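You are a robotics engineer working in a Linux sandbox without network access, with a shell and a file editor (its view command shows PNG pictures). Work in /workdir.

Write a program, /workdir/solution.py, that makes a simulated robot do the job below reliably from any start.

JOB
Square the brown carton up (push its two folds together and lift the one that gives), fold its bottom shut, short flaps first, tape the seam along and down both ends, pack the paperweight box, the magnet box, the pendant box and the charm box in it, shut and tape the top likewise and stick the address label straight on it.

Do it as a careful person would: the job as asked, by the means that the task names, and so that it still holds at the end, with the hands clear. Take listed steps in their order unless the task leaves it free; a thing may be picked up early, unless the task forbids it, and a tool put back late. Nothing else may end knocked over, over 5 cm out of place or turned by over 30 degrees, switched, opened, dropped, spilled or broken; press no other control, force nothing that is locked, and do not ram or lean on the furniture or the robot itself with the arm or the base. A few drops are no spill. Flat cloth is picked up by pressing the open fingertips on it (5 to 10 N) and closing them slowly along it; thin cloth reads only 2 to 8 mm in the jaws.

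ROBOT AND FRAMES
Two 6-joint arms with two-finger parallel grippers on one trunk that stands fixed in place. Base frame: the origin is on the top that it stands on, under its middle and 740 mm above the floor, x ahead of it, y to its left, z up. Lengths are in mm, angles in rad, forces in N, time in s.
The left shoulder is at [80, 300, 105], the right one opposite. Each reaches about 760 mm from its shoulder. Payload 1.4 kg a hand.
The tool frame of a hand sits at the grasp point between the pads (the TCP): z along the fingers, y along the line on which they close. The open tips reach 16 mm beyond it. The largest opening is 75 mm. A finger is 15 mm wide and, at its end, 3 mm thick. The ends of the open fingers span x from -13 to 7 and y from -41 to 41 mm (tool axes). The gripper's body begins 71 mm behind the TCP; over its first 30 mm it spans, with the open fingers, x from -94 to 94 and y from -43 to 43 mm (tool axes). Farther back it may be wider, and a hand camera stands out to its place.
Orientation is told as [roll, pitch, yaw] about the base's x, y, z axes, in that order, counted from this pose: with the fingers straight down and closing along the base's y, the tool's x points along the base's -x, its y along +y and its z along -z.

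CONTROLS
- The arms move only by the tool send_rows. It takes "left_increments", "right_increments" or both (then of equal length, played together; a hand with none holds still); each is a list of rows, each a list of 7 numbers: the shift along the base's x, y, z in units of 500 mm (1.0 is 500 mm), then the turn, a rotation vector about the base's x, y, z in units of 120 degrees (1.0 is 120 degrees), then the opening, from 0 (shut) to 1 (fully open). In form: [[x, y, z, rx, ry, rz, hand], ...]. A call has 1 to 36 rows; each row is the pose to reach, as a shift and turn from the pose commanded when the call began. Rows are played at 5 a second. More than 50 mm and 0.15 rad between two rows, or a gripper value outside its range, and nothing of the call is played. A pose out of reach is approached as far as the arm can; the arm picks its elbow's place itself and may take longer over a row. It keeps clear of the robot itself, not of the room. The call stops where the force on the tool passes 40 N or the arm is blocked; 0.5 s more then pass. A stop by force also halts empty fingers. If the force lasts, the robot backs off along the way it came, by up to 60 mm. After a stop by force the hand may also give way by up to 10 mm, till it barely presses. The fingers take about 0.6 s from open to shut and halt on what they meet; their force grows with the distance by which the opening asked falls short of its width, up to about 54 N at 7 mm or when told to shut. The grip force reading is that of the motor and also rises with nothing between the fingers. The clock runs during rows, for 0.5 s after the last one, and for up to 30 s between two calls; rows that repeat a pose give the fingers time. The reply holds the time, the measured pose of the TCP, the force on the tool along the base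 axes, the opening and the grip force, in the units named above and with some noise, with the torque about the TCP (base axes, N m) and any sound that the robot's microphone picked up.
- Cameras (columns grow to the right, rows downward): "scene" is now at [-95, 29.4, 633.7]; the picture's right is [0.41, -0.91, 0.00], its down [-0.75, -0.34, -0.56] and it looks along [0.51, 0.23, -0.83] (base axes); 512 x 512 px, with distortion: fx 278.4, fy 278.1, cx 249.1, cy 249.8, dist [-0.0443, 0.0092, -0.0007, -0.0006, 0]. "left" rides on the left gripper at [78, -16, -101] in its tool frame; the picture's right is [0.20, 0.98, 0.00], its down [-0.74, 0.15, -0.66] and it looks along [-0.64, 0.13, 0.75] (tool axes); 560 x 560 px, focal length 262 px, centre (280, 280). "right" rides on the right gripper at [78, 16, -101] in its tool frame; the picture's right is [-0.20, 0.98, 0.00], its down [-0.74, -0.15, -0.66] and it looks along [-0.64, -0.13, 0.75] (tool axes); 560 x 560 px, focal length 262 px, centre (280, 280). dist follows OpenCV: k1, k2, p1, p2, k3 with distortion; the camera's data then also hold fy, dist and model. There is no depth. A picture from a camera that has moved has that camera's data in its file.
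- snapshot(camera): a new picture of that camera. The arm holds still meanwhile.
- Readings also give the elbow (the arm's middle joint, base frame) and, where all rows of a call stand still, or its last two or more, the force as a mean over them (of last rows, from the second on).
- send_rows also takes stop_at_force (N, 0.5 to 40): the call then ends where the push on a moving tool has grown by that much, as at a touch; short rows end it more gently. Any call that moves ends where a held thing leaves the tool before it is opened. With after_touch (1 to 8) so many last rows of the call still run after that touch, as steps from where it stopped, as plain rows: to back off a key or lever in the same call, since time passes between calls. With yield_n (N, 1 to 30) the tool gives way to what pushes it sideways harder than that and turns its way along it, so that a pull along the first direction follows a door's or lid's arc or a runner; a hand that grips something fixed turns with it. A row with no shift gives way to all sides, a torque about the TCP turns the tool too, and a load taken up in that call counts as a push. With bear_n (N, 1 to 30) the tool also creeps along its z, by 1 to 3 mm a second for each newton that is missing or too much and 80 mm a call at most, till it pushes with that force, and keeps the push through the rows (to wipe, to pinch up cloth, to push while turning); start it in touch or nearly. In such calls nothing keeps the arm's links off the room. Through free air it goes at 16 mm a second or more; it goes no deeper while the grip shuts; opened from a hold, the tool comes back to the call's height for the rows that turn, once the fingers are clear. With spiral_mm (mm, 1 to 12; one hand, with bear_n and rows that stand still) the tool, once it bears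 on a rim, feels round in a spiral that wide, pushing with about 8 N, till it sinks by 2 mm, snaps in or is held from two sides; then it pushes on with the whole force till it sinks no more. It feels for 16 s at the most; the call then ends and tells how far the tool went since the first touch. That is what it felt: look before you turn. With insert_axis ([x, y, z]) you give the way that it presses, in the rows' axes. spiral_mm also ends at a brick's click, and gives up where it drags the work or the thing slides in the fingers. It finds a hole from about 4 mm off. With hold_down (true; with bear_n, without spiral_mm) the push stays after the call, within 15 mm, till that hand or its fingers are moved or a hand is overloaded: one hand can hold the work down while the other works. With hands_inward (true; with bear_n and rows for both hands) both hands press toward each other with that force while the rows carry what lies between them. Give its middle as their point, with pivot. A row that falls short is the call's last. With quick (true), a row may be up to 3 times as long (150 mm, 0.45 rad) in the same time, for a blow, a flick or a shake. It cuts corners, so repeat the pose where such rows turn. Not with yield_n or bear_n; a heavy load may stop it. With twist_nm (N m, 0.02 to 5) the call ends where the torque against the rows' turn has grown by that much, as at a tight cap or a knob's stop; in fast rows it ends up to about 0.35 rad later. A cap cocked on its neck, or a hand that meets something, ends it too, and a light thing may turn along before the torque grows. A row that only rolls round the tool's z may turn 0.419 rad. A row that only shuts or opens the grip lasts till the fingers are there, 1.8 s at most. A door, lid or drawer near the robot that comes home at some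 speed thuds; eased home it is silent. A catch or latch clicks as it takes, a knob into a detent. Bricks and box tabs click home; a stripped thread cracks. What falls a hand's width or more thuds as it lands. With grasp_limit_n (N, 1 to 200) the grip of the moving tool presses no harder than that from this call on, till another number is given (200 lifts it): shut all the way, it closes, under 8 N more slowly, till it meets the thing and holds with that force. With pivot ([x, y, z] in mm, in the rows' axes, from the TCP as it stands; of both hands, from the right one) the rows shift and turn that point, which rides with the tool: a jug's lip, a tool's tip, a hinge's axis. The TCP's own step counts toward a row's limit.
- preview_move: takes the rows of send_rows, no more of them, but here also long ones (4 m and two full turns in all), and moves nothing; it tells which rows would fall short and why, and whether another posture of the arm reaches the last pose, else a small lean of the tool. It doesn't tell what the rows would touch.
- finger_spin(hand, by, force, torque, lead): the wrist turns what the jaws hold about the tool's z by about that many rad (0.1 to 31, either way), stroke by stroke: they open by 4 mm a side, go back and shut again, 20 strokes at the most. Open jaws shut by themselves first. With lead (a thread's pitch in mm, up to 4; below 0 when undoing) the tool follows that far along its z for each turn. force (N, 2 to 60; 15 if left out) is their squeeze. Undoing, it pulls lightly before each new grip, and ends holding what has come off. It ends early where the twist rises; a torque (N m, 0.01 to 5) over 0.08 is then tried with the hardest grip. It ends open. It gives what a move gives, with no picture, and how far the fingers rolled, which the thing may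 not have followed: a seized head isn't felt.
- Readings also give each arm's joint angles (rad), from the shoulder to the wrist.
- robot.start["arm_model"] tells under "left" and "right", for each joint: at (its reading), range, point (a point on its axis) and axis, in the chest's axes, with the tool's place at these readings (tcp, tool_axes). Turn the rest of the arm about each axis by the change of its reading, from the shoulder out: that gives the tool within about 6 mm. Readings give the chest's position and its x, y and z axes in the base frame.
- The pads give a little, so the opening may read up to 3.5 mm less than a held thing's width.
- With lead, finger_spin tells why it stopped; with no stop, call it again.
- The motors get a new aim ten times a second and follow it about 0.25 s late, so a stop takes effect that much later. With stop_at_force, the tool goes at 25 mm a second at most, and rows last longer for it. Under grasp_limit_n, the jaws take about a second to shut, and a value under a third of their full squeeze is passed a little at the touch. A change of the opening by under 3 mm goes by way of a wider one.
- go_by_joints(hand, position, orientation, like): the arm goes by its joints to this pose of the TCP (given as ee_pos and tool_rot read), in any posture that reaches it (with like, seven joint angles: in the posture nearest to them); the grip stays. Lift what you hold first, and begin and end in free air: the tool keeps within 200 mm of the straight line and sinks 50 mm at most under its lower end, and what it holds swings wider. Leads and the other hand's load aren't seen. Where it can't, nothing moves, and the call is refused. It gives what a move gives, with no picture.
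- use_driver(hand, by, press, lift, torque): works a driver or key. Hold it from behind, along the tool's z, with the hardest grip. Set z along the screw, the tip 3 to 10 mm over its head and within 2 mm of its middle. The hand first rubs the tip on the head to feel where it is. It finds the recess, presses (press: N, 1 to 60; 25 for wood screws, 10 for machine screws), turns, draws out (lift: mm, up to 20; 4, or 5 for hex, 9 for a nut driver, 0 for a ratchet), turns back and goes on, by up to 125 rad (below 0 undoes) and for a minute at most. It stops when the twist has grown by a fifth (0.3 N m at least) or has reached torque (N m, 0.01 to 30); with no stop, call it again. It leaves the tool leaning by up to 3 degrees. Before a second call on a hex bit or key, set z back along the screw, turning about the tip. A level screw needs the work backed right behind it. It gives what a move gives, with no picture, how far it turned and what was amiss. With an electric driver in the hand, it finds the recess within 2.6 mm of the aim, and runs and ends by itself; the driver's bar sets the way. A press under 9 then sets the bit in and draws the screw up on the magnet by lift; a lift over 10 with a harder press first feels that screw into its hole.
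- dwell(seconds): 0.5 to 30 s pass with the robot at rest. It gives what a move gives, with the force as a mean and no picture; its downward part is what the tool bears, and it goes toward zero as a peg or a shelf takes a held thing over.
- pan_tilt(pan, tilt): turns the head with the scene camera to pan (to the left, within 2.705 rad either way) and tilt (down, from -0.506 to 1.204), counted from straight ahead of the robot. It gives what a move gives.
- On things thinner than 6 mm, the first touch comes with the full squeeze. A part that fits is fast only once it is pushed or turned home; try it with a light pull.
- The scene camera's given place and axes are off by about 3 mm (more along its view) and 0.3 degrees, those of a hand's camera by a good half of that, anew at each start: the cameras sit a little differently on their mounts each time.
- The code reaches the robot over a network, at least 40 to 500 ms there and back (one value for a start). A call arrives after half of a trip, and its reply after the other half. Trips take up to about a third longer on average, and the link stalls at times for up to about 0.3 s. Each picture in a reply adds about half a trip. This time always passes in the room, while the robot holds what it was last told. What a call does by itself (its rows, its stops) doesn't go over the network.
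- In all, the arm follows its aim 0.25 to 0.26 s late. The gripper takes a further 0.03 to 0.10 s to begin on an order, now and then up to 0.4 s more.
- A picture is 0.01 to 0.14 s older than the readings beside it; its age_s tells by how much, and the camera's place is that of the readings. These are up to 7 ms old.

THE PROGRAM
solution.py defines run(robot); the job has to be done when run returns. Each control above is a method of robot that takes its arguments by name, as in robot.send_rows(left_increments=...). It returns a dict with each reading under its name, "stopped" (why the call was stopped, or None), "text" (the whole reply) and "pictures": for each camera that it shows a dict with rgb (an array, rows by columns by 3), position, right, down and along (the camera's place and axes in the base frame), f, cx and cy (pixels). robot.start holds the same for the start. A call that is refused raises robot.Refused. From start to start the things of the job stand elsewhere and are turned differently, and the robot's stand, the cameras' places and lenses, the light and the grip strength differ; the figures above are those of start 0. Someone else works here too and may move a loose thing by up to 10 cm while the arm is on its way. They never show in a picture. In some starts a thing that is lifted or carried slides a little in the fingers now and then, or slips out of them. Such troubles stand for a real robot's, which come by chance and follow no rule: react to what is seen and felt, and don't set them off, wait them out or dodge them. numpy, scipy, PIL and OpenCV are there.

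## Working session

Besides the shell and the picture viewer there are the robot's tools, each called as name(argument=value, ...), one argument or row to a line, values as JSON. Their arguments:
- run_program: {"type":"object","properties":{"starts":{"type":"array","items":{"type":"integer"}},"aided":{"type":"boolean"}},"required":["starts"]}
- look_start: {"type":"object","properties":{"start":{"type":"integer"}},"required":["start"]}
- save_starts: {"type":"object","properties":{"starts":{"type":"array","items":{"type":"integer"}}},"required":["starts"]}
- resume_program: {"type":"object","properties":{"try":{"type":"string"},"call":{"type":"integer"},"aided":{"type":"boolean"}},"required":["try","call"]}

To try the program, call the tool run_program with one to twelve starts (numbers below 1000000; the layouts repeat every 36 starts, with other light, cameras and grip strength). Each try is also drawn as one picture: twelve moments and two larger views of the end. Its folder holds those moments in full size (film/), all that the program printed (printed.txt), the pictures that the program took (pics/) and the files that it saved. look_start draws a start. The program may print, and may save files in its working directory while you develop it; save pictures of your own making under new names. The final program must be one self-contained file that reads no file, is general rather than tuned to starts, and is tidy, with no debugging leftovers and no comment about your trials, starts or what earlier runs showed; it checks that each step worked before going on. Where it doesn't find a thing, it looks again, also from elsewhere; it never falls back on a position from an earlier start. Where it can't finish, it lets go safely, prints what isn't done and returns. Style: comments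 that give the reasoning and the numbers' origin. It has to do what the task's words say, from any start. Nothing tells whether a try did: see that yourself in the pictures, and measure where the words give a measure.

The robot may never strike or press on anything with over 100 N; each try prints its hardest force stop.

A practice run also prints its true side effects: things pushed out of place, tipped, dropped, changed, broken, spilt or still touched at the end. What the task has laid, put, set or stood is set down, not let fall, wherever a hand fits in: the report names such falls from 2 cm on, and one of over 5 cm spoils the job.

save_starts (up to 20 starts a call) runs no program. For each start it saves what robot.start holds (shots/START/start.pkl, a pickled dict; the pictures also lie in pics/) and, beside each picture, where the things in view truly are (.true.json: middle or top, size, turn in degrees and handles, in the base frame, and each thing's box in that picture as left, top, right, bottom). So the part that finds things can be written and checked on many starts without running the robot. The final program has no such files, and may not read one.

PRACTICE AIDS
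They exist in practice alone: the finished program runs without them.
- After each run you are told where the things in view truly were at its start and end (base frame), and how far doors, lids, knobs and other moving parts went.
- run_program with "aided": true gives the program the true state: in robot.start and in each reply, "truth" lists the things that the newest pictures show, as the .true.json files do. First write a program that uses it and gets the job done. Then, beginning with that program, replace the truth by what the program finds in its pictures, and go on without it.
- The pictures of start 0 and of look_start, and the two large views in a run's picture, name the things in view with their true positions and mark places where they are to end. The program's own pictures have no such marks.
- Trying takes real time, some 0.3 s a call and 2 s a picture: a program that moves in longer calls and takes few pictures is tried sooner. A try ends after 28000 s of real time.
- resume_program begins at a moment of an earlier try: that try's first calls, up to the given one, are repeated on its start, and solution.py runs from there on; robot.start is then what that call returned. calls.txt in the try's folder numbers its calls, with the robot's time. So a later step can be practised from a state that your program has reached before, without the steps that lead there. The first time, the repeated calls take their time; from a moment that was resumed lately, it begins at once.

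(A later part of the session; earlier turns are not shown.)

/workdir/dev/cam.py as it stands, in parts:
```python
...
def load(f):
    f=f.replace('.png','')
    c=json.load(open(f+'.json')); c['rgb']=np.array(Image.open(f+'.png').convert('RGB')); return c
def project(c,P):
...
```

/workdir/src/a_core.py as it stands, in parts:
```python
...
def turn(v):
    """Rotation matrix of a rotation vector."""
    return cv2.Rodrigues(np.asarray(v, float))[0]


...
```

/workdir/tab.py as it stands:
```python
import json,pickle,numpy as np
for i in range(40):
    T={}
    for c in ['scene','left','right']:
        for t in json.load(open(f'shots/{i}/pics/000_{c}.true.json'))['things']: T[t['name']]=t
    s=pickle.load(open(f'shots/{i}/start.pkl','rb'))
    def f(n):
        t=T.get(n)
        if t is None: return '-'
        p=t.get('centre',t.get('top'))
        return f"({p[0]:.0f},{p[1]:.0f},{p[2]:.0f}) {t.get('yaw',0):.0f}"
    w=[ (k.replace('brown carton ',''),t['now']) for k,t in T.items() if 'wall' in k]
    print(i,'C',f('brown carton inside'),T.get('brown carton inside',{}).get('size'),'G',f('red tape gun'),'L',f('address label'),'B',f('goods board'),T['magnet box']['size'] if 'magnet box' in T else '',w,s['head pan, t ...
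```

```bash
cd /workdir && cat runs/077*/solution.py runs/079*/solution.py; echo ------; cat dev/calrun.py dev/calfit.py dev/cam.py dev/mock.py dev/lastpics.py; python3 tab.py | head -50; nproc; free -g
```

```text
import sys; sys.path.insert(0,'/workdir/dev')
from ex7 import *
@guard
def run(robot):
    b=begin(robot,Arms,(74,'taped')); T=b.robot.T
    L=vec(*T['address label']['centre']); f=31*DEG; F=heading(f); S=heading(f+np.pi/2)
    b.blocks['carton']=Block((303,-46),16*DEG,207,147,105)
    b.travel(right=Aim([330,-330,200],down(0,.5),0))
    A=side_grip(L+47*F+18*S+2*UP,f,-1,22,30)
    b.travel(left=A.but(45*F+50*UP)); b.move(left=A.but(45*F)); settle(b,'left',A.but(45*F)); d=b.aim['left'].p-A.p-45*F; lab(b,'before','left')
    b.move(left=A.but(d),speed=50); settle(b,'left',A); lab(b,'at','left'); ck(b,'at')
    b.grip('left',0); lab(b,'shut'); snap(b,'left'); A=b.aim['left']
    for z in (10,25,50,90):
        b.move(left=A.but(z*UP),speed=40); lab(b,z)
    snap(b,'left'); ck(b,'lifted')
import sys; sys.path.insert(0,'/workdir/dev')
from ex7 import *
@guard
def run(robot):
    b=begin(robot,Arms,(77,'lifted')); T=b.robot.T
    C,a=box(b); C=C+2.5*UP; e,n=heading(a),heading(a+np.pi/2)
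    G=lambda x,z,pitch=3,gap=0,y=14: side_grip(C+x*e+y*n+z*UP,a,-1,pitch,gap)
    P=lambda x,z,f=0,y=0: Aim(C+x*e+y*n+z*UP,down(a+np.pi/2,25*DEG),20,-f*UP,vec(7,0,16))
    b.move(left=b.aim['left'].but(50*UP)); b.held['left']=np.array([(30,0,36,40),(60,0,36,50)],float)
    b.travel(left=G(45,100)); labb(b,C,a); snap(b,'left')
    for x,z in ((45,50),(45,30),(45,21)):
        b.move(left=G(x,z),speed=40); labb(b,C,a,z)
    b.held['left']=np.zeros((0,4)); b.blocks.pop('carton'); ck(b,'laid')
    b.travel(right=P(-35,50)); b.move(right=P(-35,0,6),speed=50,rest=3); labb(b,C,a,'pressed'); snap(b,'left'); show(b,'right')
    b.move(right=P(-10,0,6),speed=40); labb(b,C,a,'wiped'); ck(b,'pinned')
    b.move(left=G(45,26,gap=14),rest=3); labb(b,C,a,'open'); snap(b,'left')
    b.move(left=G(45,26,gap=14,y=45),speed=30); labb(b,C,a,'out'); snap(b,'left')
    b.move(left=G(45,40,gap=14,y=100),speed=60); labb(b,C,a,'away'); snap(b,'left')
    b.move(right=P(48,0,6),speed=40); labb(b,C,a,'wiped'); b.move(right=[P(48,30),P(48,60,0,-100)]); labb(b,C,a,'end'); box(b)
------
from cloud import *
CAM={'left':vec(78,-16,-101),'right':vec(78,16,-101)}; LOOK={'left':vec(-.64,.13,.75),'right':vec(-.64,-.13,.75)}
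def ok(h,q,zmin=105):
    p,R,_,_=chain(h,q); B=world(h,Aim(p,R,40,at=0*X))[0]
    return (B[:-3,2]-B[:-3,3]).min()>zmin and others(h,B)>45 and (B[:,1]*(1 if h=='left' else -1)).min()>-330
def poses(h,target,q0,n,seed):
    r=np.random.default_rng(seed); out=[]; last=q0
    for it in range(400000):
        q=r.uniform(LOW+.12,HIGH-.12); q[0]=angle_of(target-BASE[h])+r.uniform(-.8,.9); q[1]=r.uniform(-.4,1.1); q[2]=r.uniform(.5,2.3)
        p,R,_,_=chain(h,q); c=p+R@CAM[h]; d=target-c
        if not 170<norm(d)<(430 if abs(target[1]-BASE[h][1])<600 else 560) or unit(d)@R@unit(LOOK[h]+vec(.25,0,.2))<.9 or p[2]>330: continue
        if not ok(h,q): continue
        out.append(q)
        if len(out)>=n: break
    seq=[]
    while out:
        out.sort(key=lambda q:np.abs(q-last).max())
        for i,q in enumerate(out):
            if all(ok(h,last+t*(q-last),90) for t in(.2,.4,.6,.8)): break
        else: break
        last=out.pop(i); seq.append(last)
    return seq
def collect(b,n=30):
    D=[]; T=b.robot.T; b.blocks['all']=Block((300,0),0,320,1600,80)
    target=np.mean([t['centre'] for k,t in T.items() if k.endswith(' box')],0); print('target',target)
    b.travel(left=PARK['left'],right=Aim([150,-620,400],down(-1.3,1.3)) if target[1]<-400 else PARK['right'])
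    for h in HANDS:
        S=poses(h,target,b.sent[h],n,1)
        for q in S:
            if b.clearances(h,q,b.fixed_balls(h))[2]<30: continue
            p,R,_,_=chain(h,q); t=time.process_time()
            try: b.travel(**{h:Aim(p,R,75,at=0*X)})
            except Trouble as e: print(e); continue
            t=time.process_time()-t; b.move(**{h:b.aim[h]}); rep=dict(b.reply); pic=snap(b,h); print(h,round(t,2),end=' ')
            D.append(dict(h=h,reply={k:v for k,v in rep.items() if k not in('pictures','truth')},cam={k:v for k,v in pic.items() if k!='rgb'},truth=T,n=b.robot.n))
        b.travel(**{h:PARK[h]}); print(h,len(S))
    pickle.dump(D,open('cal.pkl','wb'))
PARK={'left':Aim([230,470,200],down(.8,.6)),'right':Aim([230,-470,200],down(-.8,.6))}
from dv import *
from cam import project
from PIL import Image
HUE={'paperweight box':(165,200),'magnet box':(5,26),'pendant box':(58,95),'charm box':(212,245)}
def emblems(rgb):
    hsv=cv2.cvtColor(cv2.GaussianBlur(rgb,(0,0),.7).astype(np.float32)/255,cv2.COLOR_RGB2HSV); out={}
    for k,(a,b) in HUE.items():
        m=(hsv[...,0]>a)&(hsv[...,0]<b)&(hsv[...,1]>(.55 if k[0]=='m' else .35))&(hsv[...,2]>.15)
        holes,n=ndimage.label(ndimage.binary_fill_holes(m)&~m); c=[]
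        for i in range(1,n+1):
            w=holes==i
            if w.sum()>40 and np.median(hsv[w][:,1])<.35 and np.median(hsv[w][:,2])>.55: c.append(np.argwhere(w)[:,::-1]+.0)
        if c: out[k]=max(c,key=len)
    return out
def data(run):
    fn=f'/workdir/runs/{run}/cal2.pkl'
    if os.path.exists(fn): return pickle.load(open(fn,'rb'))
    D=pickle.load(open(f'/workdir/runs/{run}/cal.pkl','rb')); out=[]; F=[f for f in sorted(glob.glob(f'/workdir/runs/{run}/pics/*.png')) if '/000' not in f and 'scene' not in f]
    for d,f in zip(D,F):
        h=d['h']; r=d['reply']; R=Rotation.from_euler('xyz',r[h+'_tool_rot']).as_matrix()@POINTING_DOWN; p=np.array(r[h+'_ee_pos']); q=joints_for(h,p,R)[0]
        c=d['cam']; M=R.T@np.column_stack([c['right'],c['down'],c['along']]); o=R.T@(np.array(c['position'])-p); obs=[]
        for k,px in emblems(np.array(Image.open(f).convert('RGB'))).items():
            if k not in d['truth']: continue
            ray=np.c_[(px+.5-280)/c['f'],np.ones(len(px))]; W=ray@(R@M).T; w=1/np.abs(W[:,2])**3; pl=(W/np.abs(W[:,2:])*w[:,None]).sum(0)@(R@M)
            P=vec(*d['truth'][k]['centre'][:2],48); u=pl[:2]/pl[2]*c['f']+280
            if norm(project(c,P[None])[0]-u)<60: obs.append((P,u,k))
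        out.append(dict(h=h,q=q,p=p,R=R,M=M,o=o,c=c,obs=obs,r=r,n=d['n'],f=f))
    pickle.dump(out,open(fn,'wb')); return out
def resid(d,p,R):
    if not d['obs']: return np.zeros(0)
    A=R@d['M']; c=dict(position=p+R@d['o'],right=A[:,0],down=A[:,1],along=A[:,2],f=d['c']['f'],cx=280,cy=280)
    return (project(c,np.array([o[0] for o in d['obs']]))-[o[1] for o in d['obs']]).ravel()
RUNS=sys.argv[1:] or ('039_start0','039_start2','039_start8')
if __name__=='__main__':
  for run in RUNS:
    D=data(run)
    for h in HANDS:
        E=[d for d in D if d['h']==h]
        for name,n in(('off',6),('off+mount',12)):
            def f(x):
                x=np.r_[x,np.zeros(12-len(x))]; e=[]
                for d in E:
                    p,R=chain(h,d['q']+x[:6]*DEG)[:2]; e.append(resid(d,p+R@x[6:9],R@turn(x[9:12]*DEG)))
                return np.concatenate(e+[x[:6]*.1,x[6:9]*.2,x[9:]*.5])
            r=optimize.least_squares(f,np.zeros(n),loss='soft_l1'); e=f(r.x)[:-12]; e0=f(np.zeros(6))[:-12]
            print(run,h,name,'raw rms',e0.std().round(1),r.x.round(1).tolist(),'rms',e.std().round(2),'90%',np.percentile(abs(e),90).round(2),len(e))
import json,numpy as np,cv2
from PIL import Image
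def load(f):
    f=f.replace('.png','')
    c=json.load(open(f+'.json')); c['rgb']=np.array(Image.open(f+'.png').convert('RGB')); return c
def project(c,P):
    d=np.asarray(P,float)-np.array(c['position']); z=d@np.array(c['along'])
    x=d@np.array(c['right'])/z; y=d@np.array(c['down'])/z
    if 'dist' in c:
        k1,k2,p1,p2,k3=c['dist']; r=x*x+y*y; g=1+k1*r+k2*r*r+k3*r**3
        x,y=x*g+2*p1*x*y+p2*(r+2*x*x),y*g+p1*(r+2*y*y)+2*p2*x*y
    u=np.stack([c['cx']+c['f']*x,c['cy']+c.get('fy',c['f'])*y],-1)
    u[z<=0]=-1e4
    return u
def rect(c,o,ex,ey,xr,yr,s=3,grid=10):
    xs=np.arange(xr[0],xr[1],1/s); ys=np.arange(yr[1],yr[0],-1/s)
    X,Y=np.meshgrid(xs,ys); P=np.array(o)+X[...,None]*np.array(ex)+Y[...,None]*np.array(ey)
    u=project(c,P).astype(np.float32)
    im=cv2.remap(c['rgb'],u[...,0],u[...,1],cv2.INTER_CUBIC)
    if grid:
        ov=im.copy()
        for x in np.arange(np.ceil(xr[0]/grid)*grid,xr[1],grid):
            i=int((x-xr[0])*s); cv2.line(ov,(i,0),(i,im.shape[0]),(0,0,255) if x%(5*grid)==0 else (0,200,200),1)
            if x%(5*grid)==0: cv2.putText(im,str(int(x)),(i+2,12),0,.45,(255,0,0),1); cv2.putText(ov,str(int(x)),(i+2,12),0,.45,(255,0,0),1)
        for y in np.arange(np.ceil(yr[0]/grid)*grid,yr[1],grid):
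            i=int((yr[1]-y)*s); cv2.line(ov,(0,i),(im.shape[1],i),(0,0,255) if y%(5*grid)==0 else (0,200,200),1)
            if y%(5*grid)==0: cv2.putText(im,str(int(y)),(2,i-2),0,.45,(255,0,0),1); cv2.putText(ov,str(int(y)),(2,i-2),0,.45,(255,0,0),1)
        im=cv2.addWeighted(im,.7,ov,.3,0)
    return im
"""dry run of solution.py with a perfectly tracking robot and frozen truth: catches reach/syntax errors"""
import sys,os,re; sys.path.insert(0,'/workdir/dev')
import dv; from dv import *
src=open('/workdir/solution.py').read()
class Fake:
    class Refused(Exception): pass
    def __init__(s):
        m=re.search(r"begin\(robot,\w+,\((\d+),'(\w+)'\)",src)
        st=pickle.load(open(glob.glob(f'/workdir/runs/{int(m[1]):03d}_*/ck_{m[2]}.pkl')[0],'rb'))
        s.r=dict(st['reply']); s.truth=list(st['_T'].values()); s.pose={h:chain(h,st['sent'][h]-st.get('offset',dict(left=0,right=0))[h])[:2] for h in HANDS}; s.start=s.rep()
    def rep(s,**k): return dict(s.r,text='',stopped=None,truth=s.truth,**k)
    def set(s,h,p,R): s.pose[h]=p,R; s.r[h+'_ee_pos']=list(p); s.r[h+'_tool_rot']=Rotation.from_matrix(R@POINTING_DOWN).as_euler('xyz')
    def send_rows(s,**k):
        for h in HANDS:
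            if h+'_increments' in k:
                r=np.array(k[h+'_increments'][-1]); p,R=s.pose[h]; s.set(h,p+500*r[:3],turn(r[3:6]*120*DEG)@R); s.r[h+'_gripper_width']=75*r[6]; n=len(k[h+'_increments'])
        s.r['time']+=n/5+.8; return s.rep()
    def snapshot(s,camera): return s.rep(pictures={camera:None})
    def __getattr__(s,n): return lambda **k:s.rep()
if len(sys.argv)>1:
    import ex2; D=eval('dict('+sys.argv[1]+')')
    def tb(b,**k):
        v=D.get(sys._getframe(1).f_code.co_name,list(D.values())[0]); return vec(*v[:3]),frame(-UP if v[2]>100 else UP,heading(v[3]*DEG))
    for m in list(sys.modules.values()):
        if getattr(m,'true_box',None): m.true_box=tb
os.makedirs('/tmp/mock',exist_ok=True); os.chdir('/tmp/mock'); g={}; exec(compile(src,'solution.py','exec'),g); g['run'](Fake())
sys.stdout=sys.__stdout__; t=open('log.txt').read(); i=t.find('Traceback'); print('MOCK',t[i:][-700:] if i>=0 else 'ok '+t[-150:])
import sys,glob,os
sys.path.insert(0,'/workdir/dev')
from mont import mont
# usage: lastpics.py run# sel [kw]; sel: python slice or list over non-start pictures, optional cam=
a=sys.argv[1:]; d=sorted(glob.glob('/workdir/runs/*'))[-1] if a[0]=='-' else glob.glob(f'/workdir/runs/{int(a[0]):03d}_*')[0]
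kw={k:v for k,v in (x.split('=') for x in a[2:])}; cam=kw.pop('cam','')
f=[x for x in sorted(glob.glob(d+f'/pics/*{cam}.png')) if not os.path.basename(x).startswith('000')]
sel=eval('f['+a[1]+']') if ':' in a[1] else [f[int(i)] for i in a[1].split(',')]
mont(sel,**{k:(v if k=='out' else eval(v)) for k,v in kw.items()}); print(len(f),[os.path.basename(x) for x in sel])
0 C (254,231,74) 99 [188.0, 128.0] G (175,523,29) 176 L (318,682,75) 81 B (248,-72,4) -163 [54.0, 54.0, 40.0] [('left wall', 2.0), ('back wall', 178.0)] [0.424, 0.972] [0.2, 0.1, 105.2] [-95.   29.4 633.7]
1 C (307,225,74) 119 [188.0, 128.0] G (254,518,29) -178 L (277,712,75) 128 B (277,-170,4) -107 [54.0, 54.0, 40.0] [('left wall', 2.0), ('back wall', 178.0)] [0.38, 1.15] [-0.1, -0.1, 105.2] [-104.7   22.1  622.1]
2 C (346,175,74) 94 [188.0, 128.0] G (224,468,29) -176 L (319,660,75) 121 B (302,-94,4) 102 [54.0, 54.0, 40.0] [('back wall', 178.0), ('left wall', 2.0)] [0.398, 1.105] [0.1, 0.1, 104.9] [-102.1   24.3  624.9]
3 C (233,-157,74) -169 [188.0, 128.0] G (227,92,29) -177 L (239,286,75) 65 B (267,-506,4) -174 [54.0, 54.0, 40.0] [('back wall', 178.0)] [-0.236, 1.145] [0.0, -0.3, 105.1] [-101.8  -13.9  622.3]
4 C (272,210,74) 90 [188.0, 128.0] G (192,535,29) 180 L (258,675,75) 90 B (210,-145,4) -91 [54.0, 54.0, 40.0] [('back wall', 178.0), ('left wall', 2.0)] [0.387, 1.072] [-0.1, -0.2, 105.0] [-99.8  24.6 627. ]
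5 C (269,225,74) 92 [188.0, 128.0] G (175,533,29) -179 L (282,682,75) 85 B (284,-1,4) 2 [54.0, 54.0, 40.0] [('back wall', 178.0), ('left wall', 2.0)] [0.443, 1.073] [0.1, -0.3, 104.9] [-101.4   27.9  626.9]
6 C (268,227,74) 97 [188.0, 128.0] G (174,530,29) -173 L (247,696,75) 72 B (262,-33,4) -23 [54.0, 54.0, 40.0] [('left wall', 2.0), ('back wall', 178.0)] [0.489, 0.904] [0.2, -0.2, 104.9] [-93.6  35.4 638.8]
7 C (297,210,74) 92 [188.0, 128.0] G (187,518,29) 175 L (243,685,75) 84 B (233,-108,4) 65 [54.0, 54.0, 40.0] [('back wall', 178.0), ('left wall', 2.0)] [0.433, 1.159] [0.1, 0.0, 105.1] [-106.5   24.8  621.5]
8 C (293,163,74) 99 [188.0, 128.0] G (200,472,29) 176 L (308,623,75) 89 B (251,-95,4) 74 [54.0, 54.0, 40.0] [('back wall', 178.0), ('left wall', 2.0)] [0.342, 1.052] [-0.1, 0.0, 105.0] [-97.4  22.2 628.3]
9 C (279,205,74) 91 [188.0, 128.0] G (180,514,29) -178 L (266,705,75) 108 B (212,-32,4) 96 [54.0, 54.0, 40.0] [('back wall', 178.0), ('left wall', 2.0)] [0.473, 1.023] [0.1, -0.0, 104.8] [-99.2  31.1 630.3]
10 C (319,-189,74) 176 [188.0, 128.0] G (219,-23,29) 174 L (331,150,75) 105 B - [54.0, 54.0, 40.0] [('left wall', 2.0), ('back wall', 178.0)] [-0.445, 0.942] [-0.1, -0.1, 105.0] [-94.  -31.5 635.9]
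11 C (244,206,74) 77 [188.0, 128.0] G (130,521,29) -178 L (237,704,75) 82 B (190,-58,4) 79 [54.0, 54.0, 40.0] [('back wall', 178.0), ('left wall', 2.0)] [0.557, 1.045] [0.1, 0.1, 105.0] [-103.3   35.3  628.7]
12 C (272,210,74) 90 [188.0, 128.0] G (192,535,29) 180 L (258,675,75) 90 B (253,-38,4) 79 [54.0, 54.0, 40.0] [('back wall', 178.0), ('left wall', 2.0)] [0.518, 1.101] [0.1, -0.0, 105.0] [-105.3   31.3  625. ]
13 C (292,-181,74) 98 [188.0, 128.0] G (208,115,29) -175 L (277,312,75) 121 B - [54.0, 54.0, 40.0] [('left wall', 2.0), ('back wall', 178.0)] [-0.262, 0.883] [0.0, 0.0, 104.9] [-86.2 -19.8 640.3]
14 C (272,210,74) 90 [188.0, 128.0] G (192,535,29) 180 L (258,675,75) 90 B (176,-37,4) -179 [54.0, 54.0, 40.0] [('back wall', 178.0), ('left wall', 2.0)] [0.532, 1.077] [0.0, 0.0, 105.1] [-104.3   32.9  626.6]
15 C (279,216,74) 98 [188.0, 128.0] G (175,518,29) 175 L (256,685,75) 99 B (243,-76,4) -166 [54.0, 54.0, 40.0] [('back wall', 178.0), ('left wall', 2.0)] [0.496, 0.983] [-0.1, 0.1, 105.1] [-97.8  33.6 632.9]
16 C (302,-388,74) 87 [188.0, 128.0] G (242,-15,29) 180 L (308,125,75) 90 B - [54.0, 54.0, 40.0] [('back wall', 178.0), ('left wall', 2.0)] [-0.469, 1.093] [-0.0, 0.0, 104.7] [-103.2  -28.8  625.6]
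17 C (384,217,74) 100 [188.0, 128.0] G (299,517,29) -176 L (298,688,75) 72 B (214,-33,4) -178 [54.0, 54.0, 40.0] [('back wall', 178.0), ('left wall', 2.0)] [0.463, 0.942] [-0.1, -0.0, 104.8] [-94.5  32.6 635.9]
18 C (290,201,74) 71 [188.0, 128.0] G - L (251,690,75) 100 B (244,-94,4) -68 [54.0, 54.0, 40.0] [('back wall', 178.0), ('left wall', 2.0)] [0.45, 0.923] [0.2, -0.0, 104.9] [-93.2  32.4 637.3]
19 C (284,143,74) 101 [188.0, 128.0] G (214,436,29) -178 L (242,586,75) 76 B (257,-150,4) 156 [54.0, 54.0, 40.0] [('back wall', 178.0), ('left wall', 2.0)] [0.401, 1.031] [-0.1, 0.1, 104.9] [-97.7  26.4 629.6]
20 C (270,225,74) 106 [188.0, 128.0] G (224,533,29) -175 L (221,691,75) 85 B (191,-71,4) 105 [54.0, 54.0, 40.0] [('left wall', 2.0), ('back wall', 178.0)] [0.532, 1.121] [0.1, -0.0, 105.0] [-106.8   31.3  623.9]
21 C (317,215,74) 101 [188.0, 128.0] G (302,518,29) -177 L (346,689,75) 82 B (354,-43,4) -107 [54.0, 54.0, 40.0] [('back wall', 178.0), ('left wall', 2.0)] [0.396, 1.079] [-0.0, -0.1, 105.1] [-100.4   24.9  626.5]
22 C (282,-338,74) 82 [188.0, 128.0] G (225,-15,29) 180 L (324,129,75) 85 B - [54.0, 54.0, 40.0] [('back wall', 178.0), ('left wall', 2.0)] [-0.49, 0.848] [-0.1, -0.0, 105.0] [-91.  -36.9 643. ]
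23 C (305,196,74) 76 [188.0, 128.0] G (169,523,29) -180 L (306,704,75) 101 B (230,-54,4) -173 [54.0, 54.0, 40.0] [('back wall', 178.0), ('left wall', 2.0)] [0.482, 0.915] [0.1, -0.1, 104.9] [-93.9  34.7 637.9]
24 C (271,214,74) 102 [188.0, 128.0] G (194,521,29) -168 L (302,705,75) 84 B (229,-134,4) -167 [54.0, 54.0, 40.0] [('left wall', 2.0), ('back wall', 178.0)] [0.41, 1.131] [0.1, 0.1, 105.0] [-104.1   24.3  623.2]
25 C (264,166,74) 98 [188.0, 128.0] G (189,509,29) -178 L (274,691,75) 99 B (207,-115,4) -172 [54.0, 54.0, 40.0] [('back wall', 178.0), ('left wall', 2.0)] [0.401, 0.979] [0.0, 0.1, 105.1] [-94.7  27.8 633.2]
26 C (272,210,74) 90 [188.0, 128.0] G (192,535,29) 180 L (258,675,75) 90 B (263,-83,4) 73 [54.0, 54.0, 40.0] [('back wall', 178.0), ('left wall', 2.0)] [0.457, 1.004] [0.0, -0.1, 105.1] [-97.7  30.7 631.6]
27 C (248,231,74) 92 [188.0, 128.0] G (165,537,29) -179 L (312,691,75) 94 B (182,-68,4) -2 [54.0, 54.0, 40.0] [('back wall', 178.0), ('left wall', 2.0)] [0.48, 1.079] [0.1, 0.0, 105.2] [-102.8   29.8  626.5]
28 C (235,188,74) 103 [188.0, 128.0] G (152,472,29) 177 L (230,631,75) 58 B (249,-68,4) -90 [54.0, 54.0, 40.0] [('back wall', 178.0), ('left wall', 2.0)] [0.466, 1.026] [0.0, 0.0, 105.1] [-99.3  30.5 630. ]
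29 C (322,-340,74) 90 [188.0, 128.0] G (242,-15,29) 180 L (308,125,75) 90 B - [54.0, 54.0, 40.0] [('left wall', 2.0), ('back wall', 178.0)] [-0.428, 0.892] [-0.2, 0.0, 105.0] [-90.8 -31.5 639.6]
30 C (284,191,74) 74 [188.0, 128.0] G (209,521,29) 174 L (197,679,75) 89 B (244,-59,4) -115 [54.0, 54.0, 40.0] [('back wall', 178.0), ('left wall', 2.0)] [0.464, 0.993] [-0.0, -0.0, 105.0] [-97.3  31.3 632.3]
31 C (241,210,74) 91 [188.0, 128.0] G (191,519,29) -177 L (219,705,75) 93 B (260,-116,4) -53 [54.0, 54.0, 40.0] [('back wall', 178.0), ('left wall', 2.0)] [0.469, 1.079] [-0.0, 0.1, 105.2] [-102.2   29.3  626. ]
32 C (273,-322,74) 129 [188.0, 128.0] G (254,-20,29) -175 L (324,153,75) 90 B - [54.0, 54.0, 40.0] [('left wall', 2.0), ('back wall', 178.0)] [-0.449, 0.976] [0.1, -0.0, 105.1] [-95.9 -30.8 633.4]
33 C (242,202,74) 92 [188.0, 128.0] G (188,516,29) 171 L (209,712,75) 109 B (229,-85,4) -157 [54.0, 54.0, 40.0] [('back wall', 178.0), ('left wall', 2.0)] [0.51, 1.11] [-0.1, 0.1, 105.0] [-105.5   30.5  624.5]
34 C (252,348,74) 173 [188.0, 128.0] G (212,504,29) 179 L (231,680,75) 75 B (252,-120,4) -159 [54.0, 54.0, 40.0] [('left wall', 2.0), ('back wall', 178.0)] [0.394, 0.979] [-0.1, -0.0, 104.9] [-94.5  27.4 633.3]
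35 C (304,192,74) 76 [188.0, 128.0] G (192,520,29) -175 L (250,705,75) 101 B (234,-76,4) 146 [54.0, 54.0, 40.0] [('back wall', 178.0), ('left wall', 2.0)] [0.466, 0.92] [-0.0, -0.1, 104.9] [-93.5  33.5 637.6]
36 C (254,231,74) 99 [188.0, 128.0] G (175,523,29) 176 L (318,682,75) 81 B (248,-72,4) -163 [54.0, 54.0, 40.0] [('left wall', 2.0), ('back wall', 178.0)] [0.452, 1.035] [0.1, 0.1, 105.0] [-99.3  29.4 629.3]
37 C (307,225,74) 119 [188.0, 128.0] G (254,518,29) -178 L (277,712,75) 128 B (277,-170,4) -107 [54.0, 54.0, 40.0] [('left wall', 2.0), ('back wall', 178.0)] [0.36, 0.927] [-0.1, -0.0, 105.0] [-90.7  26.1 637. ]
38 C (346,175,74) 94 [188.0, 128.0] G (224,468,29) -176 L (319,660,75) 121 B (302,-94,4) 102 [54.0, 54.0, 40.0] [('back wall', 178.0), ('left wall', 2.0)] [0.396, 0.848] [-0.0, 0.2, 105.0] [-87.8  30.1 643. ]
39 C (233,-157,74) -169 [188.0, 128.0] G (227,92,29) -177 L (239,286,75) 65 B (267,-506,4) -174 [54.0, 54.0, 40.0] [('back wall', 178.0)] [-0.208, 1.093] [-0.1, -0.2, 105.0] [-97.8 -13.2 625.6]
2
               total        used        free      shared  buff/cache   available
Mem:               3           0           3           0           0           3
Swap:              0           0           0
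```

View /workdir/start0/pics/000_scene.png

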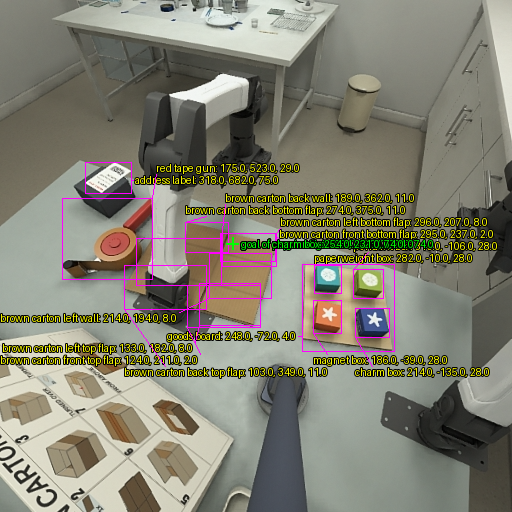

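```bash
cd /workdir && ls shots/0 shots/0/* && cat shots/0/pics/*scene*.true.json 2>/dev/null | head -c 5000; cat dev/mont.py; ls runs | tail -30; cat runs/079*/printed.txt | head -60
```

```text
shots/0/start.pkl

shots/0:
pics
start.pkl

shots/0/pics:
000_left.json
000_left.png
000_left.true.json
000_right.json
000_right.png
000_right.true.json
000_scene.json
000_scene.png
000_scene.true.json
{"time_s": 0.0, "things": [{"name": "paperweight box", "centre": [282.0, -10.0, 28.0], "size": [54.0, 54.0, 40.0], "yaw": -160.0, "tilt": 0, "foot_top_z": [8.0, 48.0], "box": [314, 265, 341, 293]}, {"name": "brown carton inside", "top": [254.0, 231.0, 74.0], "size": [188.0, 128.0], "yaw": 99.0}, {"name": "magnet box", "centre": [186.0, -39.0, 28.0], "size": [54.0, 54.0, 40.0], "yaw": -168.0, "tilt": 0, "foot_top_z": [8.0, 48.0], "box": [313, 300, 341, 333]}, {"name": "pendant box", "centre": [310.0, -106.0, 28.0], "size": [54.0, 54.0, 40.0], "yaw": -165.0, "tilt": 0, "foot_top_z": [8.0, 48.0], "box": [353, 269, 383, 298]}, {"name": "charm box", "centre": [214.0, -135.0, 28.0], "size": [54.0, 54.0, 40.0], "yaw": -157.0, "tilt": 0, "foot_top_z": [8.0, 48.0], "box": [355, 308, 389, 337]}, {"name": "address label", "centre": [318.0, 682.0, 75.0], "size": [76.0, 114.0, 0.0], "yaw": 81.0, "tilt": 0, "foot_top_z": [75.0, 76.0], "box": [85, 162, 131, 193]}, {"name": "brown carton front bottom flap", "centre": [295.0, 237.0, 2.0], "handles": [[327.0, 209.0, 2.0]], "moves": "turns", "axis": [0.15, -0.99, 0.0], "pivot": [260.0, 232.0, 2.0], "now": 0.0, "shut_open": [90.0, 0.0], "box": [220, 233, 275, 261]}, {"name": "brown carton left bottom flap", "centre": [296.0, 207.0, 8.0], "handles": [[319.0, 233.0, 9.0]], "moves": "turns", "axis": [-0.15, 0.99, 0.03], "pivot": [260.0, 201.0, 8.0], "now":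 0.0, "shut_open": [90.0, 0.0], "box": [222, 233, 276, 266]}, {"name": "brown carton back bottom flap", "centre": [274.0, 375.0, 11.0], "handles": [[296.0, 411.0, 11.0]], "moves": "turns", "axis": [-0.15, 0.99, 0.0], "pivot": [239.0, 370.0, 11.0], "now": 0.0, "shut_open": [90.0, 0.0], "box": [185, 222, 228, 252]}, {"name": "brown carton left wall", "centre": [214.0, 194.0, 8.0], "moves": "turns", "axis": [0.99, 0.15, 0.0], "pivot": [204.0, 263.0, 9.0], "now": 2.0, "shut_open": [90.0, 0.0], "box": [209, 253, 271, 298]}, {"name": "brown carton back wall", "centre": [189.0, 362.0, 11.0], "moves": "turns", "axis": [0.99, 0.15, 0.0], "pivot": [174.0, 461.0, 9.0], "now": 178.0, "shut_open": [90.0, 0.0], "box": [136, 238, 221, 285]}, {"name": "goods board", "centre": [248.0, -72.0, 4.0], "size": [200.0, 200.0, 8.0], "yaw": -163.0, "tilt": 0, "foot_top_z": [0.0, 8.0], "box": [302, 264, 394, 351]}, {"name": "brown carton left top flap", "centre": [133.0, 182.0, 8.0], "handles": [[106.0, 178.0, 8.0]], "moves": "turns", "axis": [0.15, -0.99, -0.03], "pivot": [168.0, 187.0, 8.0], "now": 0.0, "shut_open": [90.0, 0.0], "box": [199, 283, 260, 325]}, {"name": "brown carton front top flap", "centre": [124.0, 211.0, 2.0], "handles": [[97.0, 207.0, 2.0]], "moves": "turns", "axis": [-0.15, 0.99, 0.0], "pivot": [160.0, 216.0, 2.0], "now": 0.0, "shut_open": [90.0, 0.0], "box": [187, 285, 260, 327]}, {"name": "brown carton back top flap", "centre": [103.0, 349.0, 11.0], "handles": [[77.0, 345.0, 11.0]], "moves": "turns", "axis": [0.15, -0.99, 0.0], "pivot": [139.0, 355.0, 11.0], "now": 0.0, "shut_open": [90.0, 0.0], "box": [124, 265, 206, 309]}, {"name": "red tape gun", "centre": [175.0, 523.0, 29.0], "size": [307.0, 125.0, 58.0], "yaw": 176.0, "tilt": 0, "foot_top_z": [0.0, 58.0], "handles":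 [[270.0, 534.0, 29.0]], "box": [62, 198, 152, 279]}]}import sys
from PIL import Image, ImageDraw
def mont(files,out='/workdir/pics/m.png',cols=3,size=560,crop=None):
    n=len(files); cols=min(cols,n); rows=(n+cols-1)//cols
    ims=[Image.open(f).convert('RGB') for f in files]
    if crop: ims=[a.crop(crop) for a in ims]
    h=int(size*ims[0].height/ims[0].width)
    im=Image.new('RGB',(size*cols,h*rows))
    for j,(f,a) in enumerate(zip(files,ims)):
        a=a.resize((size,h),Image.LANCZOS); ImageDraw.Draw(a).text((4,4),'/'.join(f.split('/')[-3:]),fill=(255,0,0))
        im.paste(a,(size*(j%cols),h*(j//cols)))
    im.save(out)
if __name__=='__main__':
    a=sys.argv[1:]; kw={}
    while a and '=' in a[0]:
        k,v=a.pop(0).split('='); kw[k]=v if k=='out' else eval(v)
    mont(a,**kw)
051_start13
052_start13
053_start13
054_start13
055_start13
056_start13
057_start13
058_start13
059_start13
060_start13
061_start13
062_start13
063_start13
064_start13
065_start13
066_start13
067_start13
068_start0
068_start16
069_start0
070_start13
071_start13
072_start13
073_start13
074_start13
075_start13
076_start13
077_start13
078_start13
079_start13
```

```bash
cd /workdir && python3 dev/mont.py cols=5 size=400 $(for i in 1 2 3 5 6 10 13 16 17 18 21 22 25 28 30 32 34 36 37 39; do echo shots/$i/pics/000_scene.png; done)
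```

```text
(no output)
```

View /workdir/pics/m.png

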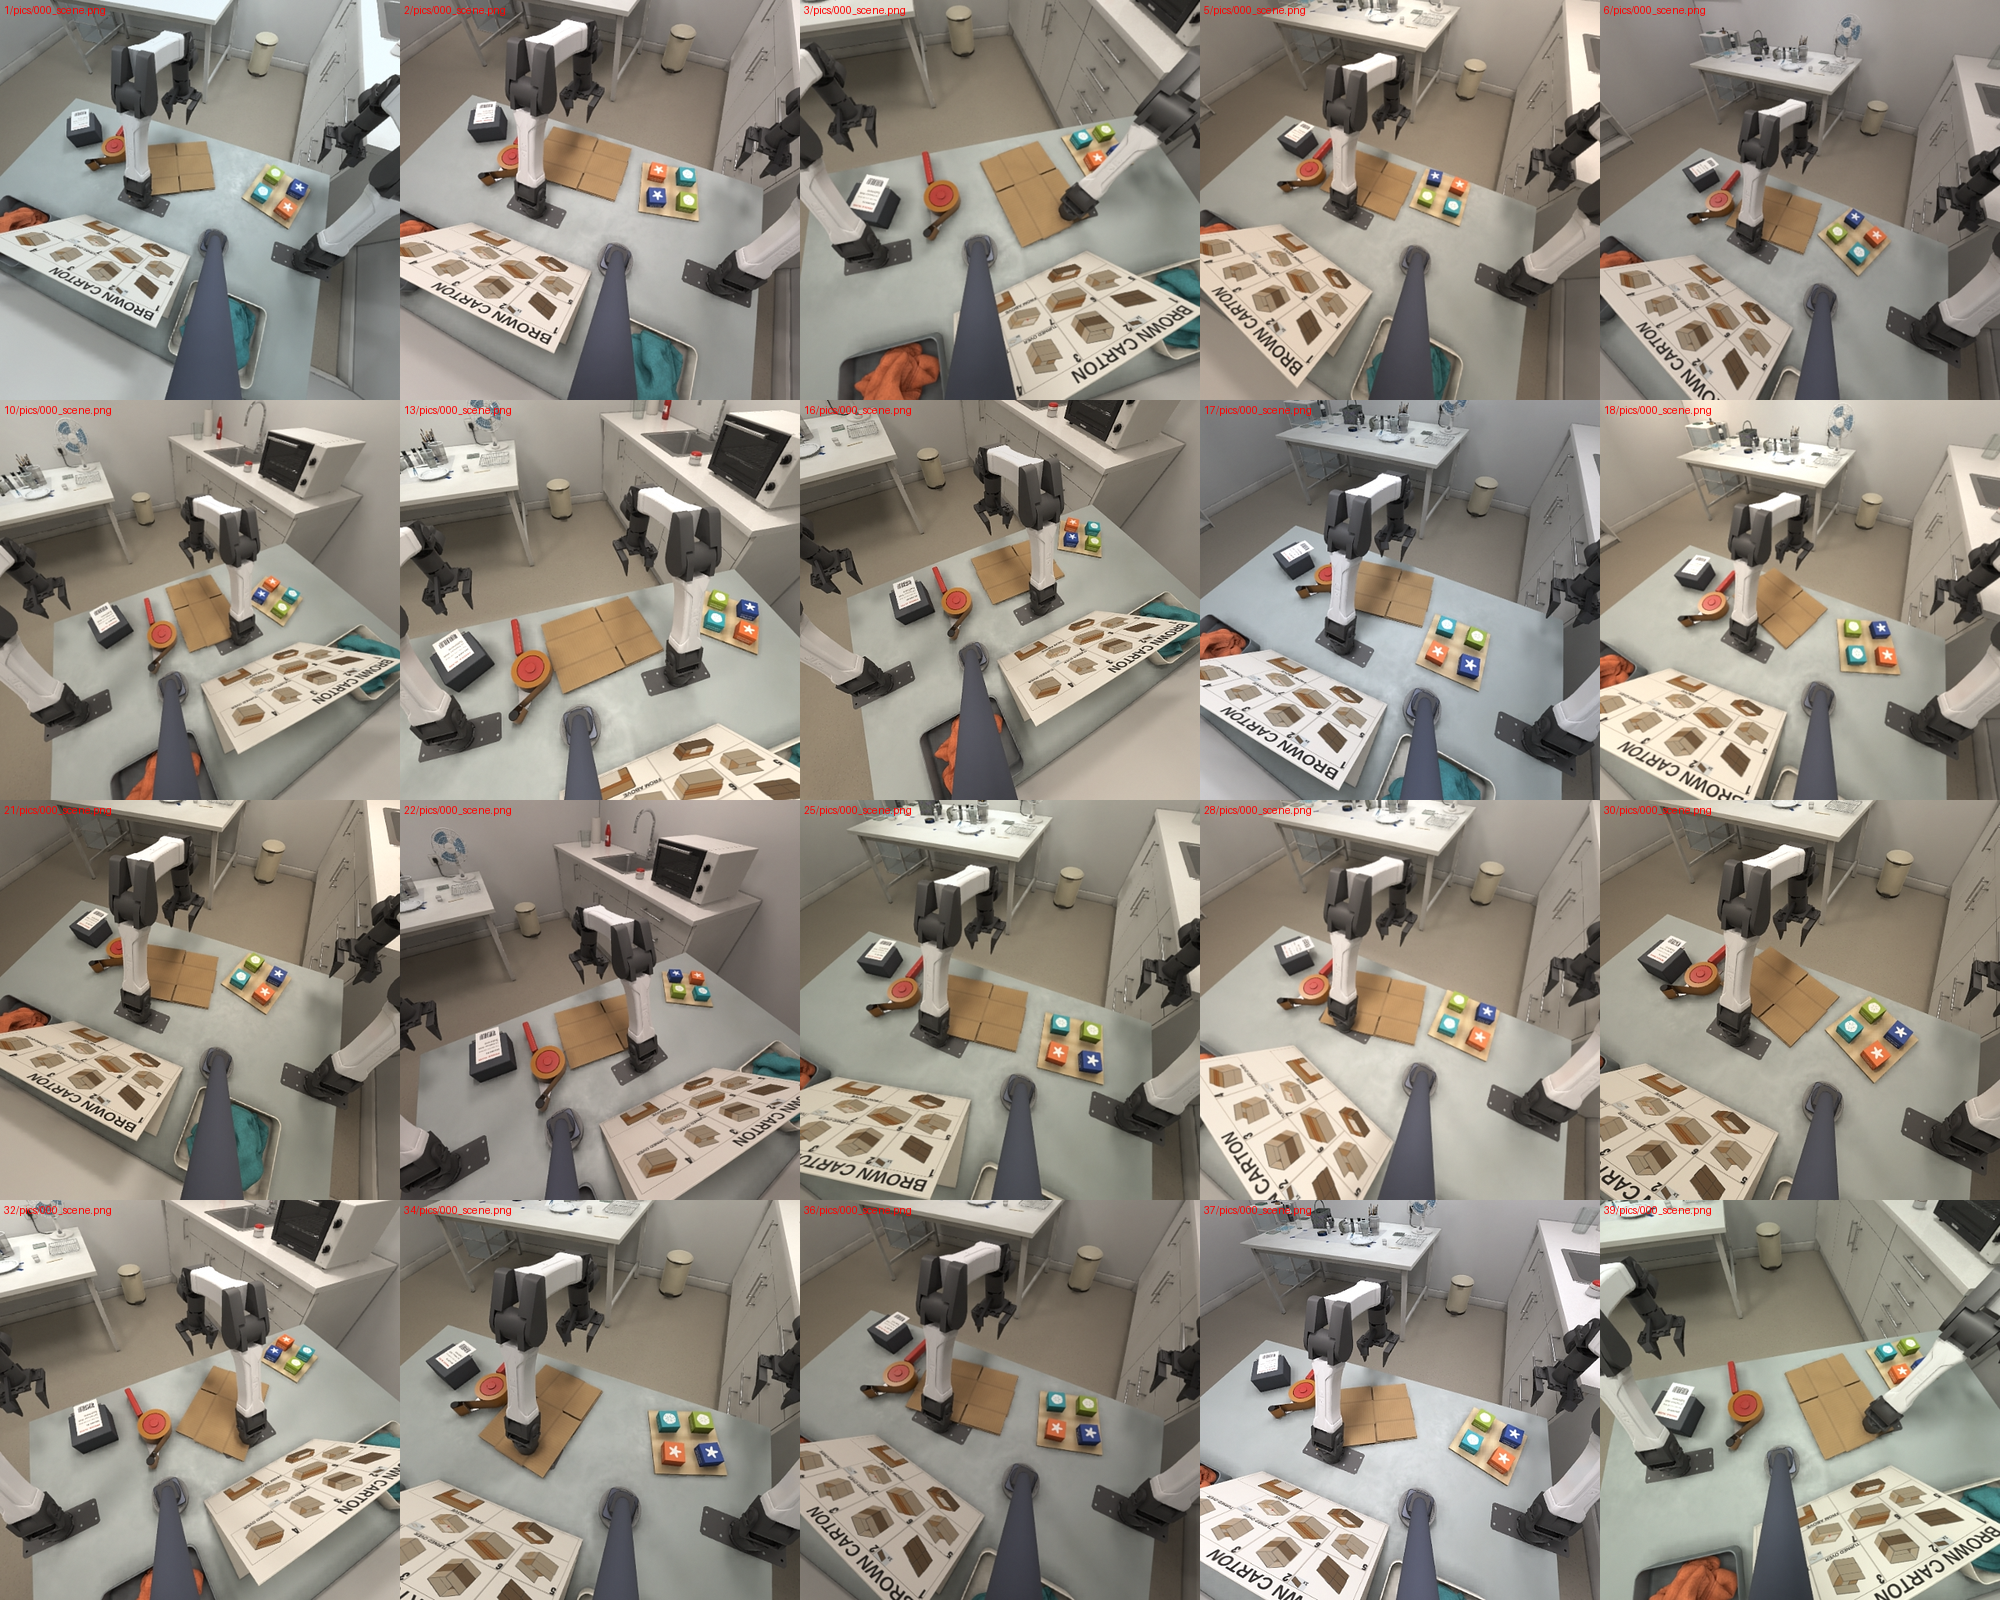

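```bash
cd /workdir
cat > dev/col.py <<'E'
from dv import *
from cam import *
import json
def feats(px,ref):
    l=np.log(px.astype(float)+4)-np.log(ref+4); return np.stack([l[...,0]-l[...,1],l[...,2]-l[...,1],l[...,1]],-1)
S={}
for s in range(40):
    c=load(f'/workdir/shots/{s}/pics/000_scene.png'); T={t['name']:t for t in json.load(open(f'/workdir/shots/{s}/pics/000_scene.true.json'))['things']}
    im=cv2.GaussianBlur(c['rgb'],(0,0),.7)
    def px(P):
        u=project(c,np.array(P,float).reshape(-1,3)).round().astype(int); u=u[(u>=0).all(1)&(u<512).all(1)]; return im[u[:,1],u[:,0]]
    tab=px([(x,y,0) for x in range(-40,380,10) for y in range(-330,330,10)]); ref=np.median(tab,0)
    f=feats(tab,ref); ref=np.median(tab[np.abs(f).max(1)<.25],0)
    def add(k,P):
        p=px(P)
        if len(p): S.setdefault(k,[]).append(np.median(feats(p,ref),0))
    S.setdefault('ref',[]).append(np.r_[np.log(ref[0]/ref[1]),np.log(ref[2]/ref[1]),ref[1]/100])
    t=T['brown carton inside']; add('carton',[vec(*t['top'][:2],12)+(x,y,0) for x in range(-60,60,10) for y in range(-80,80,10)])
    add('floor',[(x,y,-740) for x in range(1150,1400,50) for y in range(-100,100,50)])
    for k,t in T.items():
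        C=vec(*t.get('centre',(0,0,0))); M=turn(t.get('yaw',0)*DEG*UP)
        if k.endswith(' box'): add(k,[C+M@vec(x,y,20) for x in(-22,22) for y in(-22,22)]); add('emblem',[C+20*UP])
        if k=='goods board': add(k,[C+M@vec(x,y,4) for x in(-92,0,92) for y in(-92,0,92)])
        if k=='red tape gun':
            add('handle',[C+M@vec(x,-18,10) for x in range(-140,-30,10)]); add('hub',[C+M@vec(37+25*np.cos(a),8.5+25*np.sin(a),24) for a in range(7)]); add('roll',[C+M@vec(37+46*np.cos(a),8.5+46*np.sin(a),24) for a in range(7)])
        if k=='address label': add('label',[C+M@vec(x,y,0) for x in(-33,33) for y in range(-50,50,10)]); add('feeder',[C+M@vec(x,y,0) for x in(-50,50) for y in range(0,50,10)])
np.set_printoptions(precision=2)
for k,v in S.items():
    v=np.array(v); print(f'{k:16}',len(v),'med',np.median(v,0),'lo',np.percentile(v,10,0),'hi',np.percentile(v,90,0))
E
cd dev && python3 col.py
```

```text
ref              40 med [ 0.01 -0.07  1.73] lo [-0.04 -0.11  1.49] hi [ 0.04 -0.02  1.94]
carton           40 med [ 0.22 -0.3  -0.25] lo [ 0.2  -0.31 -0.29] hi [ 0.24 -0.28 -0.2 ]
floor            40 med [ 0.07 -0.07 -0.21] lo [ 0.06 -0.09 -0.28] hi [ 0.09 -0.05 -0.15]
paperweight box  40 med [-0.52  0.05 -0.06] lo [-0.67  0.01 -0.12] hi [-0.34  0.09 -0.01]
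emblem           160 med [0.   0.03 0.31] lo [-0.04 -0.04  0.2 ] hi [0.06 0.08 0.38]
magnet box       40 med [ 0.5  -0.34 -0.24] lo [ 0.33 -0.41 -0.36] hi [ 0.58 -0.24 -0.14]
pendant box      40 med [-0.08 -0.61  0.02] lo [-0.11 -0.71 -0.06] hi [-0.04 -0.46  0.06]
charm box        40 med [-0.11  0.41 -0.6 ] lo [-0.22  0.25 -0.74] hi [-0.05  0.57 -0.34]
label            40 med [0.01 0.04 0.25] lo [-0.03  0.02  0.15] hi [0.03 0.07 0.34]
feeder           40 med [-0.    0.06 -0.64] lo [-0.02  0.05 -0.74] hi [ 0.01  0.08 -0.48]
goods board      34 med [ 0.11 -0.17  0.05] lo [ 0.09 -0.19  0.01] hi [ 0.13 -0.15  0.09]
handle           39 med [ 0.82 -0.04 -0.71] lo [ 0.03 -0.07 -0.89] hi [0.91 0.03 0.08]
hub              39 med [ 0.72 -0.03 -0.62] lo [ 0.61 -0.06 -0.79] hi [ 0.89 -0.01 -0.4 ]
roll             39 med [ 0.3  -0.29 -0.18] lo [ 0.21 -0.55 -0.34] hi [ 0.4  -0.18 -0.05]
```

```bash
cd /workdir && ls runs/073*/pics runs/077*/pics runs/074*/pics | head -70; python3 dev/mont.py cols=3 size=560 runs/073*/pics/*left.png runs/077*/pics/*left.png 2>&1 | tail -1
```

```text
runs/073_start13/pics:
416_scene.json
416_scene.png
419_left.json
419_left.png
424_left.json
424_left.png
426_left.json
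426_left.png
427_scene.json
427_scene.png
430_scene.json
430_scene.png
433_left.json
433_left.png
436_scene.json
436_scene.png
440_scene.json
440_scene.png
443_scene.json
443_scene.png

runs/074_start13/pics:
428_left.json
428_left.png
429_scene.json
429_scene.png
433_scene.json
433_scene.png
437_left.json
437_left.png
439_left.json
439_left.png
444_scene.json
444_scene.png
445_left.json
445_left.png
448_scene.json
448_scene.png
449_left.json
449_left.png
453_scene.json
453_scene.png
456_left.json
456_left.png
464_scene.json
464_scene.png
465_left.json
465_left.png
470_left.json
470_left.png

runs/077_start13/pics:
475_left.json
475_left.png
480_left.json
480_left.png
483_left.json
483_left.png
485_scene.json
485_scene.png
486_left.json
486_left.png
488_scene.json
488_scene.png
490_scene.json
490_scene.png
492_scene.json
492_scene.png
494_scene.json
```

```bash
cd /workdir && python3 dev/mont.py cols=3 size=560 runs/073*/pics/419_left.png runs/074*/pics/445_left.png runs/074*/pics/464_scene.png runs/077*/pics/480_left.png runs/077*/pics/483_left.png $(ls runs/079*/pics/*scene.png | tail -1)
```

```text
(no output)
```

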